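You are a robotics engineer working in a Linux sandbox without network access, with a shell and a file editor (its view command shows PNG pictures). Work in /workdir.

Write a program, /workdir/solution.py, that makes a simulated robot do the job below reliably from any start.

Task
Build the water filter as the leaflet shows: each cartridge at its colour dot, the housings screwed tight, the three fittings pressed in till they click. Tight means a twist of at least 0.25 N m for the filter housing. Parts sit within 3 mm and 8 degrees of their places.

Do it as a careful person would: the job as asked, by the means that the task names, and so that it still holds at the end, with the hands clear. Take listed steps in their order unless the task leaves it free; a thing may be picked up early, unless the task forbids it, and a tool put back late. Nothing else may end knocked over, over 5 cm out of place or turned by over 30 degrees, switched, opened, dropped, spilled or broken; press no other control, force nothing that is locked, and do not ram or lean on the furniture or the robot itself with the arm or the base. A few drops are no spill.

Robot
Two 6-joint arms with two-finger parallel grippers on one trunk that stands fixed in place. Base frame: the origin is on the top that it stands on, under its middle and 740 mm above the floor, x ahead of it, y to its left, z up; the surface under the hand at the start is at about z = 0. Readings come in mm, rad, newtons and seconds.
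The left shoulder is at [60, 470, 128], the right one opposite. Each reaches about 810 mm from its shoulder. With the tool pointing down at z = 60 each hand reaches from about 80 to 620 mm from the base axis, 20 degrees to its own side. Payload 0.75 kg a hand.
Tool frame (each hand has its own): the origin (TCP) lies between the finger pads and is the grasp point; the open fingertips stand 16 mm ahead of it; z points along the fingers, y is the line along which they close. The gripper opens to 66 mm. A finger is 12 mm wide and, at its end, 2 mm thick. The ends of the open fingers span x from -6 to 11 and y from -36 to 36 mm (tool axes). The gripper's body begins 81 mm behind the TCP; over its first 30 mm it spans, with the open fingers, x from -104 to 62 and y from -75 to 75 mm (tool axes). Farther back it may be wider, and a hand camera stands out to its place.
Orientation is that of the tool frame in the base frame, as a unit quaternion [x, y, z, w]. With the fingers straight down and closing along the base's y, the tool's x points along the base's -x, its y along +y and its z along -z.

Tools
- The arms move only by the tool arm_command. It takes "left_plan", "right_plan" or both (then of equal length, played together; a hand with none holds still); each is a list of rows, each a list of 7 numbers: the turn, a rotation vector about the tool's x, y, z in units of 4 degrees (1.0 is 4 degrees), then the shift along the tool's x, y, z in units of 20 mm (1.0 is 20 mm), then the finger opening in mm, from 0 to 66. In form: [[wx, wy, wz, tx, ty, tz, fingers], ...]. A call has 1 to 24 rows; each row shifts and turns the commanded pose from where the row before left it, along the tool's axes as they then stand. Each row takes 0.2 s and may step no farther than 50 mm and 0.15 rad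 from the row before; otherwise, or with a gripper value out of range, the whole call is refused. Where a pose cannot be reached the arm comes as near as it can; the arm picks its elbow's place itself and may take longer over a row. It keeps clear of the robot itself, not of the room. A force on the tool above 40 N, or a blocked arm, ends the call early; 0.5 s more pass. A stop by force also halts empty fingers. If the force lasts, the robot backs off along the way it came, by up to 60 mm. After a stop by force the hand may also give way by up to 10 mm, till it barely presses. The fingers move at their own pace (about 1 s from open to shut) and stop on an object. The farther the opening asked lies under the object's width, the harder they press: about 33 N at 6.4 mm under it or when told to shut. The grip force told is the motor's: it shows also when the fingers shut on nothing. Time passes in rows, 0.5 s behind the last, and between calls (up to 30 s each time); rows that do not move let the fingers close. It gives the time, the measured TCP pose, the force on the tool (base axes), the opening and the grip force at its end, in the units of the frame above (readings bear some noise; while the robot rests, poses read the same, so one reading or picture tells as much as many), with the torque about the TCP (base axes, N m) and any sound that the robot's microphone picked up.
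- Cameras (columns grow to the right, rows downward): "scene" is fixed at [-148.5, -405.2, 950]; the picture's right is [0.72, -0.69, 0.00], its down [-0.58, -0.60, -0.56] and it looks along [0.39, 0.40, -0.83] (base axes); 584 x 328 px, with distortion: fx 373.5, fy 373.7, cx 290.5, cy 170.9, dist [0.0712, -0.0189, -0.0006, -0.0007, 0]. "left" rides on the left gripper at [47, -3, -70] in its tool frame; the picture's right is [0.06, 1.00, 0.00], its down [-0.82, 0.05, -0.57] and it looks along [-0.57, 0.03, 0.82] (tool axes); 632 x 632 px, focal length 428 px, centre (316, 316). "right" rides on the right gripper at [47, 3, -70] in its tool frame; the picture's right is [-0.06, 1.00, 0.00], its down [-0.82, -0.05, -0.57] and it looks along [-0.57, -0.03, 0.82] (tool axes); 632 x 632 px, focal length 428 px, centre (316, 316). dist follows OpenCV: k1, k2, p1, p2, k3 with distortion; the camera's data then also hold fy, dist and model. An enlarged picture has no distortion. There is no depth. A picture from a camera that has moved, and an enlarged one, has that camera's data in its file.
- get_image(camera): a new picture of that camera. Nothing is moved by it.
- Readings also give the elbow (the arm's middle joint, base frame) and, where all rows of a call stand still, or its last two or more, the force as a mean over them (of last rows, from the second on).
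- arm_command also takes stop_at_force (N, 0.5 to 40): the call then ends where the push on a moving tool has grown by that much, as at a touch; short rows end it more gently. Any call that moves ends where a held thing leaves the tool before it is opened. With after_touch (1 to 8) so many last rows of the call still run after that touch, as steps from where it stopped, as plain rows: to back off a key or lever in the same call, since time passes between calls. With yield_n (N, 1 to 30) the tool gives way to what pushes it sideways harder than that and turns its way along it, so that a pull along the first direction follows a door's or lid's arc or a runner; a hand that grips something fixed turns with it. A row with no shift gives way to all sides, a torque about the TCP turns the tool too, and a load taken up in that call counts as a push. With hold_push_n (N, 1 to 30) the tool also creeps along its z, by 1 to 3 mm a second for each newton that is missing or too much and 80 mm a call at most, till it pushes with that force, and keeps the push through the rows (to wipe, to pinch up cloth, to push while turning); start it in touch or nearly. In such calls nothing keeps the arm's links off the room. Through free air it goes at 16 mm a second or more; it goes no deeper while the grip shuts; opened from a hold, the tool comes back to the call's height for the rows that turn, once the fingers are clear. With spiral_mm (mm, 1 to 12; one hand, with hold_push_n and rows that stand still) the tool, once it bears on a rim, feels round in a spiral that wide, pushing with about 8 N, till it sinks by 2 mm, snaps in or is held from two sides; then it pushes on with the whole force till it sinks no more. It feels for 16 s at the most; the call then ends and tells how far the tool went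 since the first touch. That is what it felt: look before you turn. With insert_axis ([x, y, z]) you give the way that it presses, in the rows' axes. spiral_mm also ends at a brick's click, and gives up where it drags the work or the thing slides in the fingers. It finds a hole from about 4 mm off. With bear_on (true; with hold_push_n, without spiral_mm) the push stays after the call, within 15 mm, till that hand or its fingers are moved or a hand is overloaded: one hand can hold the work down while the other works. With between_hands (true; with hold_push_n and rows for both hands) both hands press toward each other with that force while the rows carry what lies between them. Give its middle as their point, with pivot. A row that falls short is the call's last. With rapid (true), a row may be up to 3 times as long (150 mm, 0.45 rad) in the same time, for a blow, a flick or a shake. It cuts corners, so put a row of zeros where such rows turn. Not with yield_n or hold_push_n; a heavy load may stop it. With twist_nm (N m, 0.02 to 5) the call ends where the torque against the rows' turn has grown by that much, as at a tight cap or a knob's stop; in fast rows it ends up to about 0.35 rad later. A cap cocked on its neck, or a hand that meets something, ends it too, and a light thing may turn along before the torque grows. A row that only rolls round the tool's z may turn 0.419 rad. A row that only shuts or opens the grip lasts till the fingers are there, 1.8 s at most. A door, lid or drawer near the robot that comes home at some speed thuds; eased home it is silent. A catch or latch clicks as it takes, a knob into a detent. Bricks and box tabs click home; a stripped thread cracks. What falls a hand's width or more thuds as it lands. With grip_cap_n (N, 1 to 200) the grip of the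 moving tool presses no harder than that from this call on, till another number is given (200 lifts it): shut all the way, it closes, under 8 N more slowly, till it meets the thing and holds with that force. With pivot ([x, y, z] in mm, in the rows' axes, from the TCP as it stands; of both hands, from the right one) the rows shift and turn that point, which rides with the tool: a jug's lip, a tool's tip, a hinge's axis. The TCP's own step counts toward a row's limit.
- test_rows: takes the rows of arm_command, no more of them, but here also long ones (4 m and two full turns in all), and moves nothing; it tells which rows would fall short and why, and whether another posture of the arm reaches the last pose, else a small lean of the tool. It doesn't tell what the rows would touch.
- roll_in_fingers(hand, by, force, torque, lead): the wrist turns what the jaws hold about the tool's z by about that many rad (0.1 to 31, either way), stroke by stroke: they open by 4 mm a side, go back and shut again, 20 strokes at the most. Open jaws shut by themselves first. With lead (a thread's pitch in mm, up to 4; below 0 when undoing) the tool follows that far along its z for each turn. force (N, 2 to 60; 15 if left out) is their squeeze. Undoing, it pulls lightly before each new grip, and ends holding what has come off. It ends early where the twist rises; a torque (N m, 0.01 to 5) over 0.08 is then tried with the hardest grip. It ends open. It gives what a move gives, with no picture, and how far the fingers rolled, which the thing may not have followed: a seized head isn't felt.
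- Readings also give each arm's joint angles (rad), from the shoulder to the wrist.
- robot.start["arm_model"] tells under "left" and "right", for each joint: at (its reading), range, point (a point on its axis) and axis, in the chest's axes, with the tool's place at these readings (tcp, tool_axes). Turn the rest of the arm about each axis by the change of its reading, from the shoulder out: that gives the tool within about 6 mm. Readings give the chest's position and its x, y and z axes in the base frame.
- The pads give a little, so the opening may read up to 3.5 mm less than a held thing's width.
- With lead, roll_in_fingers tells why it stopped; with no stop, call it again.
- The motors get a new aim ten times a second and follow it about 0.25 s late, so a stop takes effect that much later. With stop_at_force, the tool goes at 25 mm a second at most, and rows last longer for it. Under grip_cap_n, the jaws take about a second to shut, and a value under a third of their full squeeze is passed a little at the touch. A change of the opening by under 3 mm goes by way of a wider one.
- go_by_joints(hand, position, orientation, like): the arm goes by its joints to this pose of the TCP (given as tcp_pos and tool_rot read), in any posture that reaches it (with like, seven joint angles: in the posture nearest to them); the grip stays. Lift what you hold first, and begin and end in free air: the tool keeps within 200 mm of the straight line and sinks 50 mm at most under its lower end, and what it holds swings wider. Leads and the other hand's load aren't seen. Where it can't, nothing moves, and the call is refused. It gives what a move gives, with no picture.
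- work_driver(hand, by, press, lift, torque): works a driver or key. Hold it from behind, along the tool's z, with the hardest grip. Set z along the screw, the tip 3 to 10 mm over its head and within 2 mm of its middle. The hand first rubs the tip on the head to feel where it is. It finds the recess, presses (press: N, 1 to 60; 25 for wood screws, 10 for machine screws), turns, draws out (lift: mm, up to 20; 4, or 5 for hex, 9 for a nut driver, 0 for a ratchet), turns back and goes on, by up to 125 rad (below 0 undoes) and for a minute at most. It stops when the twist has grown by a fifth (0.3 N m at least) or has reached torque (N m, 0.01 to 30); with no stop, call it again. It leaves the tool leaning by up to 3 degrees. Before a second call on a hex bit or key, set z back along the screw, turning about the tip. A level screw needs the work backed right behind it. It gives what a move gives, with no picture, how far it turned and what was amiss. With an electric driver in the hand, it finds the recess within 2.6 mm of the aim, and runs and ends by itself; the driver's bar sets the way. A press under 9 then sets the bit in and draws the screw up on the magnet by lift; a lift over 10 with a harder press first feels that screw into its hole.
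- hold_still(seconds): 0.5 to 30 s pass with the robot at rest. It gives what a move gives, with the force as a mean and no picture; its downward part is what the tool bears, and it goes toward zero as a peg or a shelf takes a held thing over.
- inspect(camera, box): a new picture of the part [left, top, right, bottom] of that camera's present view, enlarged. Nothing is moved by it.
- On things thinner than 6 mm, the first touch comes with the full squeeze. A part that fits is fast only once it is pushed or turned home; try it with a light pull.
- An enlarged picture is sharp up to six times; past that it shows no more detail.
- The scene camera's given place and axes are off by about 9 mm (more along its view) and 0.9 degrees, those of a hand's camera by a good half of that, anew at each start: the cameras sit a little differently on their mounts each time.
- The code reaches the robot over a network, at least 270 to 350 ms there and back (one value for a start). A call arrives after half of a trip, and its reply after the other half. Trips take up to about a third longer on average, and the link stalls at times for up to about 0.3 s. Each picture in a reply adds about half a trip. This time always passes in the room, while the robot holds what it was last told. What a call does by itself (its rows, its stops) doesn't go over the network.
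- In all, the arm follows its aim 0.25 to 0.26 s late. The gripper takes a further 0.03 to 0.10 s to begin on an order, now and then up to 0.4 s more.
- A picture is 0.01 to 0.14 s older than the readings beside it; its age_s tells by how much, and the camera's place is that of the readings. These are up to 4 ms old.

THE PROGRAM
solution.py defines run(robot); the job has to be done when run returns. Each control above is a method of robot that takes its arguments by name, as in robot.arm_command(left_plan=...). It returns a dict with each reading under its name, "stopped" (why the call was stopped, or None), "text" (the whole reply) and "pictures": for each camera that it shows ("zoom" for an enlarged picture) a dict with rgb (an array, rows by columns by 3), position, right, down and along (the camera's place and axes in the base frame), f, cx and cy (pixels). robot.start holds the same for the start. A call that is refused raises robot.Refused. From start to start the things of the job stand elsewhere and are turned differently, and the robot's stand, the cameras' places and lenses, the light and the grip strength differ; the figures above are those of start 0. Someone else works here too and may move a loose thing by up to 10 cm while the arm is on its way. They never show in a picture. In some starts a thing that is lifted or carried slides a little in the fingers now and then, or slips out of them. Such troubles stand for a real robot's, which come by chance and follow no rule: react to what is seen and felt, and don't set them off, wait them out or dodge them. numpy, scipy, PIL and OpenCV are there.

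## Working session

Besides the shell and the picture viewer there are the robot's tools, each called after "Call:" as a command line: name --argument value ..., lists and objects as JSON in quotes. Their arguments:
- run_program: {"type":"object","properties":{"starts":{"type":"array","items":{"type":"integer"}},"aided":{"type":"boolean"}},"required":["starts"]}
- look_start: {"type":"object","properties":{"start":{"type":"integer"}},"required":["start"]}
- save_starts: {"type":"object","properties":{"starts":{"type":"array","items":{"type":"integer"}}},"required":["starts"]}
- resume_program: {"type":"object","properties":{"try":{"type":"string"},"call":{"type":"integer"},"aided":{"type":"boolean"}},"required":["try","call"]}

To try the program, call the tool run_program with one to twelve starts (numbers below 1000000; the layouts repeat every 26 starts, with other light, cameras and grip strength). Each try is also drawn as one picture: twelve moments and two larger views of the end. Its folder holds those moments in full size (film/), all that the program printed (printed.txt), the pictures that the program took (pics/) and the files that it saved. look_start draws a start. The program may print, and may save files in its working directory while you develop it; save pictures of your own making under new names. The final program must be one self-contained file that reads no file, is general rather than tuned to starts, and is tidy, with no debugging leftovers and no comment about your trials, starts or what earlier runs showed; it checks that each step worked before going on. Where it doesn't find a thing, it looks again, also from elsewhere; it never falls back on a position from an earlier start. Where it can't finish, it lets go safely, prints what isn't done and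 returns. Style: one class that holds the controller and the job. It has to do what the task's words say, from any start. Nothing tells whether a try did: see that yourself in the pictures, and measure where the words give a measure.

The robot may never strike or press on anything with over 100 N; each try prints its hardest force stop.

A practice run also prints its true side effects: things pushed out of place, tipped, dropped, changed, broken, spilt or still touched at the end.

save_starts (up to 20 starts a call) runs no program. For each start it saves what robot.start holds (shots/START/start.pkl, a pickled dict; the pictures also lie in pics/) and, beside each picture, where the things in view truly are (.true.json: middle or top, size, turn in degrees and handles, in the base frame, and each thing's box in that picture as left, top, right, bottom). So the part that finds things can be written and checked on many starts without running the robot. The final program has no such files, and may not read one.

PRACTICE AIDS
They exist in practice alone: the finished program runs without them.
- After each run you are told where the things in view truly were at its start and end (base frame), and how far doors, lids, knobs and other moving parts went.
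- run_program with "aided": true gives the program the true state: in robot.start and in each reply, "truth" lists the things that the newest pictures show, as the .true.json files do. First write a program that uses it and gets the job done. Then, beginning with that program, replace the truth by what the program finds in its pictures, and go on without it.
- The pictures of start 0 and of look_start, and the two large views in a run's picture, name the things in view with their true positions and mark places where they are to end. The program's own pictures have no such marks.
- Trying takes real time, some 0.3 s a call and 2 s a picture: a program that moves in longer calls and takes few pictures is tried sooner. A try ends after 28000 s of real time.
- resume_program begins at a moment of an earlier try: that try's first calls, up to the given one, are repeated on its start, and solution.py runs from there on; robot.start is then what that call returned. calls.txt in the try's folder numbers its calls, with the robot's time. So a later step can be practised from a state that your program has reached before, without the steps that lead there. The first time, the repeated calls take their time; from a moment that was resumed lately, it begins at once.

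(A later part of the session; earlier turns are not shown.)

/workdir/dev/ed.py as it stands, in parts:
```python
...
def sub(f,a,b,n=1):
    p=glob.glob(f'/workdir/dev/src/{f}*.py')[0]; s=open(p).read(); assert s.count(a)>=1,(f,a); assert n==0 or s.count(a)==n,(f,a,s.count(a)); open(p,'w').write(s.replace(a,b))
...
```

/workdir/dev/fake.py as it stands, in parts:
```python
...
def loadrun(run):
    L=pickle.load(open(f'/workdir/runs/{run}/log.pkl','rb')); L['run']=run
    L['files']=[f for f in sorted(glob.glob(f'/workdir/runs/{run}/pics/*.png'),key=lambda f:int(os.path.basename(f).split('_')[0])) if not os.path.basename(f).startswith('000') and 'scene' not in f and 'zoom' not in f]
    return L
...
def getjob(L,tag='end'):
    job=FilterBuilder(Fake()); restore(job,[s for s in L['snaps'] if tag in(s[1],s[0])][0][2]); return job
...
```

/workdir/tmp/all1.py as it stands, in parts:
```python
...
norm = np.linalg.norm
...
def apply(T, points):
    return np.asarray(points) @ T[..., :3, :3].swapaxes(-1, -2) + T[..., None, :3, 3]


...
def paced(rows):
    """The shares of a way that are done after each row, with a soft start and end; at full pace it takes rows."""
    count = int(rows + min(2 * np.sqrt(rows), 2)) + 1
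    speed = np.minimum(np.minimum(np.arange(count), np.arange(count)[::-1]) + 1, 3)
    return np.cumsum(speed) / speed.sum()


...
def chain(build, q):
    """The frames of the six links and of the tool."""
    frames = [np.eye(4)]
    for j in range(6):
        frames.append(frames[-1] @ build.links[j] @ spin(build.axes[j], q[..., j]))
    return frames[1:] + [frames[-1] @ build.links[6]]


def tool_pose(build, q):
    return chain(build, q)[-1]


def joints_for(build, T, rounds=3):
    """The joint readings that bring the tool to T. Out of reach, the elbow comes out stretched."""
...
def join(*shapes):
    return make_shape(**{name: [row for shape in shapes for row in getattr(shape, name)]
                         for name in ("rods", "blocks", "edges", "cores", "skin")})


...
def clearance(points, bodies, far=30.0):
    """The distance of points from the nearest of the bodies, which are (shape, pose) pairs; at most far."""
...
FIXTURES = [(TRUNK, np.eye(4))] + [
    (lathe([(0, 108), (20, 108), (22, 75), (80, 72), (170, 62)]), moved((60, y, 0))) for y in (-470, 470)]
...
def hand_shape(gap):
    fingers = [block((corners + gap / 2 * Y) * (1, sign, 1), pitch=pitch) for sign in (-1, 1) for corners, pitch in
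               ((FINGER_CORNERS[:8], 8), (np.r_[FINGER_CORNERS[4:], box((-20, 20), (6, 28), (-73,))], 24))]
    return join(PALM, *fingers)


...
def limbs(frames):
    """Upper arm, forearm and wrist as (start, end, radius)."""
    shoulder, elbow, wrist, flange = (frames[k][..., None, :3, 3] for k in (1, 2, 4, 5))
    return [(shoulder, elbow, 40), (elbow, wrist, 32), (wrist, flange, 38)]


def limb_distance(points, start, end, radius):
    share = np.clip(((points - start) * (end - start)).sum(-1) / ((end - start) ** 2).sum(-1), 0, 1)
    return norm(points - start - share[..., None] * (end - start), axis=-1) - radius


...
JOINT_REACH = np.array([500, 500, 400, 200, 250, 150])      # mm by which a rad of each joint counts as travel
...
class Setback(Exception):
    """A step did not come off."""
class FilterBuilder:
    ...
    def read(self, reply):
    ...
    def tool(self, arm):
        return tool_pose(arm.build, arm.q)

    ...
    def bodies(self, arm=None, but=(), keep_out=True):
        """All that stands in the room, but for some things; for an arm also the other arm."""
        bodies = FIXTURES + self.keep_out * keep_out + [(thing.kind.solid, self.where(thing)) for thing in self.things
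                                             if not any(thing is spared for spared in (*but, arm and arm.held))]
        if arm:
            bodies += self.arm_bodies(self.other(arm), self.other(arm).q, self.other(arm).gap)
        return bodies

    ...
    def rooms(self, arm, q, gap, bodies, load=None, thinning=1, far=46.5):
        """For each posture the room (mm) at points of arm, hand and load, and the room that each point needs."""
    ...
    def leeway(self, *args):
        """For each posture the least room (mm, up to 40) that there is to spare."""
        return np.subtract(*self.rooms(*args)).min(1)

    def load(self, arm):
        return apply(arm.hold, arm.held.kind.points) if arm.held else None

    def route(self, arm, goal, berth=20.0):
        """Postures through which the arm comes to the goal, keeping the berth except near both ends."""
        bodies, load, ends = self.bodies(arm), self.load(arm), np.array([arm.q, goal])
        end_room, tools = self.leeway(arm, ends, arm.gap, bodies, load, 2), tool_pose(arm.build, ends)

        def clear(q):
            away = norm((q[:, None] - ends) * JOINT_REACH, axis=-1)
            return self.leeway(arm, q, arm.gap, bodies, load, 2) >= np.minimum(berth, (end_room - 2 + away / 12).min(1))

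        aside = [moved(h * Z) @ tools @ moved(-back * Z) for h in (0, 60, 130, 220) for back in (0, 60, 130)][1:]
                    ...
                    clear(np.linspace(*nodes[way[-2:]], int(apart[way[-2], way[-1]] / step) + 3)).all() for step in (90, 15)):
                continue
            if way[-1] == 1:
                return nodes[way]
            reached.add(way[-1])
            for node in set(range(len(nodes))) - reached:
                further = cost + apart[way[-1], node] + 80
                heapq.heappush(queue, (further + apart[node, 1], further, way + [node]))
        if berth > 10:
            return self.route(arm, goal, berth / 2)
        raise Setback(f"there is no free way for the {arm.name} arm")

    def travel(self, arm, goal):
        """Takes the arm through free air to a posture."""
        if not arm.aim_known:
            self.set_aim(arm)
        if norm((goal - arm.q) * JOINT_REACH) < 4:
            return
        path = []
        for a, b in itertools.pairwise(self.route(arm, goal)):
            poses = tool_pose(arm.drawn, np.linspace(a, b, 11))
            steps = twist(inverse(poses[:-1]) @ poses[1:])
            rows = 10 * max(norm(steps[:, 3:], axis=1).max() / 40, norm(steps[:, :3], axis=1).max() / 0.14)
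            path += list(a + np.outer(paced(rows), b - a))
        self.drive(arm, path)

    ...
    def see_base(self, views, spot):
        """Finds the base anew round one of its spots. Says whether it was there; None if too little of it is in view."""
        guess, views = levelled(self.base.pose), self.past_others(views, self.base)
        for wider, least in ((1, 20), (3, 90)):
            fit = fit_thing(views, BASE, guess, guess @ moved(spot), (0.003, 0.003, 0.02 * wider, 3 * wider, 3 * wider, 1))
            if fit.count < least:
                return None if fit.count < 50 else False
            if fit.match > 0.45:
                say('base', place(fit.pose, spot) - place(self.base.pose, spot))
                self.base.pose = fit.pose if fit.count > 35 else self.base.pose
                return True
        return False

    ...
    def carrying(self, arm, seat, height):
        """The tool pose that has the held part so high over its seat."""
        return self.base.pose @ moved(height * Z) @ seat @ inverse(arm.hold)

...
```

```bash
cd /workdir/dev; grep -hE "SETBACK|SNAP before|robot:|dropp" /workdir/runs/030_start49/events.txt | cut -c1-230 | head -50; cat m7.py
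```

```text
[95] SNAP before seal
[122] SNAP before seal
[149] SNAP before seal
[181] SNAP before orange cartridge
[196]   robot: heard: thud
[197] SETBACK the left arm dropped cartridge
[227] SETBACK the base is nowhere to be seen
[259] SNAP before black cartridge
[291] SNAP before green cartridge
[321] SNAP before housing
[338] SETBACK the right arm dropped housing
[348] SETBACK the housing is not where it was
[439]   robot: stopped in row 18 (left hand): the torque grew by the amount asked; the commanded pose is now the measured one
[450] SNAP before housing
[543]   robot: stopped in row 20 (left hand): the torque grew by the amount asked; the commanded pose is now the measured one
[565]   robot: stopped in row 7 (left hand): the torque grew by the amount asked; the commanded pose is now the measured one
[574] SNAP before housing
[674]   robot: stopped in row 18 (left hand): the torque grew by the amount asked; the commanded pose is now the measured one
[686] SNAP before elbow
[712] SETBACK there is no free way for the right arm
[725]   robot: heard: snap
[732] SNAP before stopper
[742]   robot: right hand out of reach, approached as far as the arm can: row 4 (row 4: the arm would meet the robot's body; short by 4.0 mm and 0.0 rad)
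[742] SETBACK the right arm fell short
[754]   robot: right hand out of reach, approached as far as the arm can: row 4 (row 4: the arm would meet the robot's body; short by 6.0 mm and 0.0 rad)
[754] SETBACK the right arm fell short
[766]   robot: right hand out of reach, approached as far as the arm can: row 4 (row 4: the arm would meet the robot's body; short by 6.0 mm and 0.0 rad)
[766] SETBACK the right arm fell short
[798]   robot: heard: snap
[806] SNAP before spout
[826] SETBACK the right arm dropped spout
[866]   robot: heard: snap
def verdict(job):
    """true end state, in the base's frame (aided runs)"""
    job.robot.get_image(camera='scene'); tr=job.robot.truth
    if not tr: return
    yaw=lambda t:t['yaw']
    b=[t for t in tr if t['name']=='water filter base'][0]; B=inverse(pose(np.radians(yaw(b))*Z,np.multiply(b['centre'],(1,1,0))))
    say('END',[(t['name'].split()[0][:3]+t['name'].split()[-1][:3],*place(B,t['centre']).round().astype(int).tolist(),int(yaw(t)-yaw(b))%360) for t in tr if 'yaw' in t and not any(w in t['name'] for w in('base','board','leaflet'))])
def main(job):
    if STATE: restore(job,STATE); job.read(job.robot.start); [job.look(a) for a in job.arms]
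    job.build(); verdict(job)
_send = FilterBuilder.send
DROPS = {}
def send(self, arm, aims, **k):
    name = arm.held and arm.held.kind.name.split()[-1]
    if name in DROPS and arm.opening == 0 and traceback.extract_stack()[-3].name == 'travel':
        n = max(1, int(DROPS.pop(name) * len(aims)))
        _send(self, arm, aims[:n]); arm.opening = arm.gap + 6; _send(self, arm, [aims[n - 1]] * 3); arm.opening = 0; _send(self, arm, [aims[n - 1]] * 8)
        say('DROPPED', name, self.tool(arm)[:3, 3]); arm.aim_known = False
        return 'dropped ' + name
    return _send(self, arm, aims, **k)
FilterBuilder.send = send
_main = main
def main(job):
    r = np.random.default_rng(int(abs(job.left.q[0]) * 1e5))
    DROPS.update({k: r.uniform(0, 0.3) for k in r.permutation(['seal', 'cartridge', 'housing', 'spout'])[:3]}); _main(job)
```

```bash
cd /workdir/dev; W=140 ./ev 030_49 'xxxx' | awk -F'[][]' '$2>=205 && $2<=232' | grep -vE "hold|gap" | head -40; W=140 ./ev 030_49 | awk -F'[][]' '$2>=732 && $2<=780' | grep -vE "hold|gap" | head -24; cat > u3.py <<'E'
from fake import *
L=loadrun('030_start49'); job=getjob(L,742); a=job.right
print(a.q, job.tool(a), a.held and a.held.kind.name)
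r,n=job.rooms(a,a.q,a.gap,job.bodies(a),None,1); k=np.argsort((r-n)[0])[:5]; print(k,(r-n)[0][k],r.shape,len(hand_shape(round(a.gap)).skin))
fr=chain(a.drawn,a.q); hand=hand_shape(round(a.gap)).skin[:,:3]; p=apply(fr[-1],hand)
for i,F in enumerate(FIXTURES):
    c=clearance(p,[F],200.); print(i,c.min(),hand[c.argmin()],p[c.argmin()])
for l in limbs(fr): d=limb_distance(p,*l); print(d.min(),hand[d.argmin()])
E
python u3.py
```

```text
[207] fit#74 orange cartridge m0.94 t0.88 q0.84 n85 [-0.5 -0.3 0.9] true-[0.2 -0.8 0.2]
[211] at grip [0.18 0.01 0.08 0.54 0.01 0.65]
[214] SNAP hover orange cartridge
[215] fit#75 orange cartridge m0.80 t0.78 q0.74 n62 [0.3 0.1 0.6] true-[-0.4 -1.6 0.2]
[215] fit#76 orange cartridge m0.80 t0.78 q0.74 n62 [0.2 0.1 0.7] true-[-0.4 -1.6 0.2]
[215] fit#77 base m0.00 t0.00 q0.00 n0 [-0. 0. 0.] true-[-0.6 -1.3 0.]
[215] offset (True, None) [3.77 -0.53 44.99] tilt [1.14 1.33 0.24]
[219] fit#78 base m0.13 t0.26 q0.26 n830 [0.3 -0.5 -0.1] true-[-0.9 -0.7 0.1]
[219] fit#79 base m0.13 t0.26 q0.26 n827 [0.3 -0.6 -0.1] true-[-0.9 -0.7 0.1]
[223] fit#80 base m0.00 t0.04 q0.05 n723 [0.1 1.4 0.] true-[-0.6 -2.6 -0.]
[223] fit#81 base m0.00 t0.04 q0.05 n723 [-0. 1.8 0.] true-[-0.6 -3.1 -0.]
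[227] fit#82 base m0.12 t0.20 q0.18 n708 [0.1 -0.1 -0.1] true-[-0.6 -1.1 0.1]
[227] fit#83 base m0.12 t0.20 q0.18 n708 [0.1 -0.2 -0.1] true-[-0.6 -1.1 0.1]
[227] SETBACK the base is nowhere to be seen
[227] SNAP setback
[231] SNAP hover orange cartridge
[232] fit#84 orange cartridge m0.79 t0.83 q0.80 n62 [-0. -0. 0.] true-[-0.2 -2.4 0.8]
[232] fit#85 orange cartridge m0.79 t0.82 q0.79 n62 [-0. -0. 0.] true-[-0.2 -2.5 0.8]
[232] fit#86 base m0.00 t0.00 q0.00 n0 [-0. 0. 0.] true-[-0.6 -1.3 0.]
[232] offset (True, None) [-0.96 0.22 41.38] tilt [-0.04 0.33 -0.06]
[732] examined elbow [0.31 0.04 4.77 0.01 0.21 0.05] 0.83 0.69
[732] SNAP before stopper
[737] grips [0 93] [168, 144] [0 93] 2.25
[737] pick right 18 cost 1.33 2.25 lean 45.12 [0. 0. 45.]
[742] robot: right hand out of reach, approached as far as the arm can: row 4 (row 4: the arm would meet the robot's body; short by 4 mm and
[742] SETBACK the right arm fell short
[742] SNAP setback
[748] grips [0 92] [168, 144] [0 92] 3.37
[748] pick right 18 cost 1.86 3.37 lean 45.34 [0. 0. 45.]
[754] robot: right hand out of reach, approached as far as the arm can: row 4 (row 4: the arm would meet the robot's body; short by 6 mm and
[754] SETBACK the right arm fell short
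[754] SNAP setback
[761] grips [0 92] [168, 144] [0 92] 3.28
[761] pick right 18 cost 1.55 3.28 lean 45.51 [0. 0. 45.]
[766] robot: right hand out of reach, approached as far as the arm can: row 4 (row 4: the arm would meet the robot's body; short by 6 mm and
[766] SETBACK the right arm fell short
[766] SNAP setback
[778] grips [0 92] [168, 144] [0 92] 5.92
[778] pick right 18 cost 0.49 5.92 lean 30.08 [0. 0. 45.]
[-0.54 -0.01  2.54  0.53  1.27 -2.73] [[   0.17   -0.97   -0.19  218.51]
 [  -0.68   -0.26    0.69 -451.3 ]
 [  -0.71    0.01   -0.7    39.  ]
 [   0.      0.      0.      1.  ]] None
[469 312 468 311 470] [5.87 6.13 7.03 7.28 7.72] (1, 1178) 576
0 200.0 [-24. -75. -99.] [ 304.   -481.51  127.66]
1 31.556604838112907 [12.15 25.   -2.  ] [ 197.15 -468.76   32.08]
2 200.0 [-24. -75. -99.] [ 304.   -481.51  127.66]
63.712527233493745 [-24.  75. -73.]
32.886236394703815 [   1.14   -3.14 -135.  ]
-34.655800025508675 [   1.14   -3.14 -135.  ]
```

```bash
cd /workdir/dev; cat > u4.py <<'E'
import glob,re,sys
for d in sorted(sum([glob.glob(f'/workdir/runs/{r}_*') for r in sys.argv[1:]],[])):
    ev=open(d+'/events.txt').read().splitlines()
    out=[]
    for name,tag in(('elbow','elb'),('spout','spo')):
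        idx=[i for i,e in enumerate(ev) if 'examined '+name in e]
        if not idx: continue
        i=idx[-1]; nums=lambda s:[float(x) for x in re.findall(r'-?\d+\.\d*',s)]
        ex=nums(ev[i]); j=max(k for k in range(i) if 'SNAP hover' in ev[k])
        offs=[nums(e.split('tilt')[1])[2] for e in ev[j:i] if ' offset ' in e]
        w=[e for e in ev[:j] if ' gap ' in e][-1].split()[-1]
        end=[e for e in ev if 'END' in e]
        t=re.findall(r"\('\w*%s\w*', (-?\d+), (-?\d+), (-?\d+), (\d+)\)"%tag,end[0]) if end else ''
        out.append(f"{name} w{w} held {[round(o,1) for o in offs]} exam {ex[2]:.1f} true {(int(t[0][3])+180)%360-180 if t else ''}")
    print(d[-11:].replace('start',''),' | '.join(out))
E
python u4.py 028 029 030
```

```text
028_28 elbow w18 held [-0.3, -0.2, -0.2, -1.2, -1.5] exam 0.9 true 1 | spout w10 held [-0.7, 0.2, -0.3, 0.3] exam 0.3 true 0
028_29 elbow w18 held [-0.1, -0.2, 0.3, 0.1] exam 4.4 true 5 | spout w26 held [0.2, 0.5, 0.4, 0.4, -0.1] exam -1.9 true -1
028_34 elbow w18 held [-0.8, -0.6, 0.1, -1.4, -2.0] exam -3.4 true  | spout w10 held [-0.6, -0.2, -1.4, -1.7, -1.3, -1.6] exam -6.5 true 
028_37 elbow w14 held [0.5, -0.8, -1.1, -0.9] exam -0.5 true 0 | spout w26 held [-0.5, 0.1, -0.8, 0.9, 1.5] exam 0.2 true 1
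028_38 elbow w14 held [0.6, 0.7, 0.5, 0.7, 0.7] exam 1.4 true 2 | spout w10 held [-0.0, 0.2, -0.8, -0.4] exam -0.5 true -1
028_39 
028_40 elbow w18 held [0.8, 0.2, 0.7, 1.1] exam 1.6 true 2 | spout w10 held [-0.5, 0.6, 1.7, 1.8] exam 1.5 true 1
028_41 elbow w18 held [-0.5, -0.3, -0.2, -0.3] exam 2.4 true 2 | spout w26 held [-0.2, 1.6, 2.6, 2.0] exam 2.2 true 2
028_43 elbow w18 held [-1.1, -2.7, -2.9, -2.3] exam -2.8 true -3 | spout w26 held [-0.6, -0.2, -0.4, 0.0, 0.1] exam 0.5 true 0
028_44 elbow w14 held [0.4, -0.4, -0.8, -1.4] exam -0.1 true -1 | spout w10 held [0.7, 0.1, -0.5, -1.2, -1.9, -2.0] exam -1.4 true -2
028_46 
028_51 
029_27 
029_30 elbow w18 held [-0.3, -0.2, -0.3, -0.1, -0.5, -0.5, -0.1] exam -1.0 true -1 | spout w10 held [-0.2, -0.5, -0.0, 0.1, -0.3] exam -1.9 true -2
029_32 elbow w18 held [-2.1, 0.0, 0.5, 0.1] exam -1.6 true -1 | spout w10 held [1.0, 0.5, -0.2, 0.1, -0.0, -0.5] exam -0.9 true -2
029_33 elbow w18 held [0.1, -0.0, -0.4, -0.3, 0.3, 0.2, -0.8, -0.4] exam 0.8 true 1 | spout w26 held [0.1, 0.7, 1.1, 0.4] exam -1.8 true -2
029_34 elbow w18 held [-1.0, 0.7, 0.5, -0.1, -0.6, -0.8, -1.2] exam -2.6 true -3 | spout w26 held [-1.2, 0.1, -0.2, 1.1, 1.5, 0.8] exam 0.6 true 1
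029_35 elbow w18 held [0.2, 0.1, 0.0, 0.8, 1.5, 2.4] exam 2.1 true 2 | spout w10 held [0.4, -1.6, 0.6, -0.0, 0.2, 0.2] exam -0.9 true -1
029_36 elbow w14 held [0.1, -0.1, 0.0, -0.7, -1.2, -1.6, -1.8] exam -1.4 true -1 | spout w10 held [-0.7, 0.3, -0.1, -0.3, 0.2, 0.6] exam 3.7 true 4
029_39 elbow w14 held [-0.3, 0.8, 0.3, 0.6, 0.7, -0.5, -1.9, -1.7] exam -2.4 true -3 | spout w10 held [-0.4, -0.2, 0.0, -0.0, 0.2, 0.2] exam 0.2 true 0
029_46 elbow w18 held [-1.6, -1.3, -1.4, -0.3] exam -1.0 true -1 | spout w26 held [-0.0, -0.3, -0.2, -0.1, -0.7] exam 2.7 true 3
029_51 elbow w14 held [0.6, 0.1, 0.1, -0.3, 0.1, -0.2, -0.3] exam -0.2 true 0
030_27 elbow w18 held [1.3, -0.1, -0.5, -0.3, -0.1] exam -0.1 true 0 | spout w26 held [-0.0, 1.2, 0.7, 1.2] exam -1.1 true -1
030_42 elbow w18 held [4.2, -0.1, -0.5, 0.2] exam -0.5 true 0 | spout w10 held [0.7, -0.0, -0.0, 0.0] exam -0.1 true -1
030_45 
030_47 elbow w14 held [1.0, 0.1, -0.5, -0.5] exam -1.4 true -1 | spout w10 held [0.5, 1.3, 1.4, 1.8, 3.6, 2.2, 1.5, 0.5, 0.4] exam -0.6 true -1
030_48 elbow w18 held [-2.0, -1.6, -0.6, 0.2] exam -1.3 true  | spout w10 held [-0.4, 0.2, 0.3, -0.7, -0.9] exam -0.7 true -1
030_49 elbow w18 held [-0.2, 0.3, 0.3, 1.0] exam 4.8 true 5 | spout w10 held [-0.8, -0.3, 1.4, 2.3] exam 1.3 true 2
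030_50 elbow w18 held [0.0, 0.2, 1.3, 1.4] exam 5.8 true 6 | spout w10 held [-0.5, -0.1, 0.3, -0.0] exam 1.1 true 1
030_51 elbow w18 held [-0.3, 0.1, -0.3, 1.6] exam 1.7 true 1 | spout w26 held [0.2, 0.3, 0.4, 0.6] exam -1.0 true -1
```

```bash
cd /workdir/dev; cp -r src src_030; cat ed.py; cat > p1.py <<'E'
from ed import *
sub('e_','''    def route(self, arm, goal, berth=20.0):
        """Postures through which the arm comes to the goal, keeping the berth except near both ends."""''','''    def route(self, arm, goal, berth, narrows):
        """Postures through which the arm comes to the goal, or None. It keeps the berth but in narrows at both ends."""''')
sub('e_','''            away = norm((q[:, None] - ends) * JOINT_REACH, axis=-1)
''','''            away = np.maximum(norm((q[:, None] - ends) * JOINT_REACH, axis=-1) - narrows, 0)
''')
sub('e_','''        if berth > 10:
            return self.route(arm, goal, berth / 2)
        raise Setback(f"there is no free way for the {arm.name} arm")
''','''        return None
''')
sub('e_','''        path = []
        for a, b in itertools.pairwise(self.route(arm, goal)):
''','''        for berth, narrows, pace in ((20, 0, 1), (10, 0, 1), (10, 150, 0.5), (8, 400, 0.35)):
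            if (way := self.route(arm, goal, berth, narrows)) is not None:
                break
        else:
            raise Setback(f"there is no free way for the {arm.name} arm")
        path = []
        for a, b in itertools.pairwise(way):
''')
sub('e_','paced(rows), b - a','paced(rows / pace), b - a')
E
python p1.py; cat > u5.py <<'E'
from fake import *
import time
for run,c in(('030_start45',748),('030_start49',712)):
    L=loadrun(run); job=getjob(L,c); a=job.right; th=a.held; seat=job.steps[0][1]
    q=joints_for(a.build,job.carrying(a,seat,th.kind.rims[0]+20))
    print(run,job.leeway(a,np.array([a.q,q]),a.gap,job.bodies(a),job.load(a),2))
    for p in ((20,0),(10,0),(10,150),(8,400)):
        t=time.time(); w=[job.route(a,q,*p) for _ in range(4)]; print(p,[None if x is None else len(x) for x in w],round(time.time()-t))
    print(tool_pose(a.build,w[0])[:,:3,3])
E
python u5.py
```

```text
import re,glob
def sub(f,a,b,n=1):
    p=glob.glob(f'/workdir/dev/src/{f}*.py')[0]; s=open(p).read(); assert s.count(a)>=1,(f,a); assert n==0 or s.count(a)==n,(f,a,s.count(a)); open(p,'w').write(s.replace(a,b))
def put(text,after=None):
    """replaces the def/method of the same name, or inserts it after another"""
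    text=text.strip('\n')+'\n'; m=re.search(r'^( *)def (\w+)\(',text,re.M); ind,name=m.groups()
    for p in sorted(glob.glob('/workdir/dev/src/*.py')):
        s=open(p).read(); m=re.search(rf'^(?:{ind}@.*\n)?{ind}def {after or name}\(.*\n(?:(?:\n)*{ind} .*\n)*',s,re.M)
        if m:
            s=s[:m.end()]+('\n' if ind else '\n\n')+text+s[m.end():] if after else s[:m.start()]+text+s[m.end():]
            open(p,'w').write(s); return
    raise KeyError(after or name)
def cut(name,ind='    '):
    for p in sorted(glob.glob('/workdir/dev/src/*.py')):
        s=open(p).read(); m=re.search(rf'^{ind}def {name}\(.*\n(?:(?:\n)*{ind} .*\n)*\n*',s,re.M)
        if m: open(p,'w').write(s[:m.start()]+s[m.end():]); return
    raise KeyError(name)
030_start45 [40.   6.4]
(20, 0) [3, None, None, None] 4
(10, 0) [None, None, None, None] 5
(10, 150) [4, 4, 4, 4] 3
(8, 400) [4, 4, 4, 4] 3
[[301.01 -66.94 222.89]
 [387.2  -64.03 209.08]
 [301.08 128.56 223.44]
 [302.77 134.79  97.09]]Traceback (most recent call last):
  File "/workdir/dev/u5.py", line 5, in <module>
    q=joints_for(a.build,job.carrying(a,seat,th.kind.rims[0]+20))
                                             ^^^^^^^
AttributeError: 'NoneType' object has no attribute 'kind'
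```

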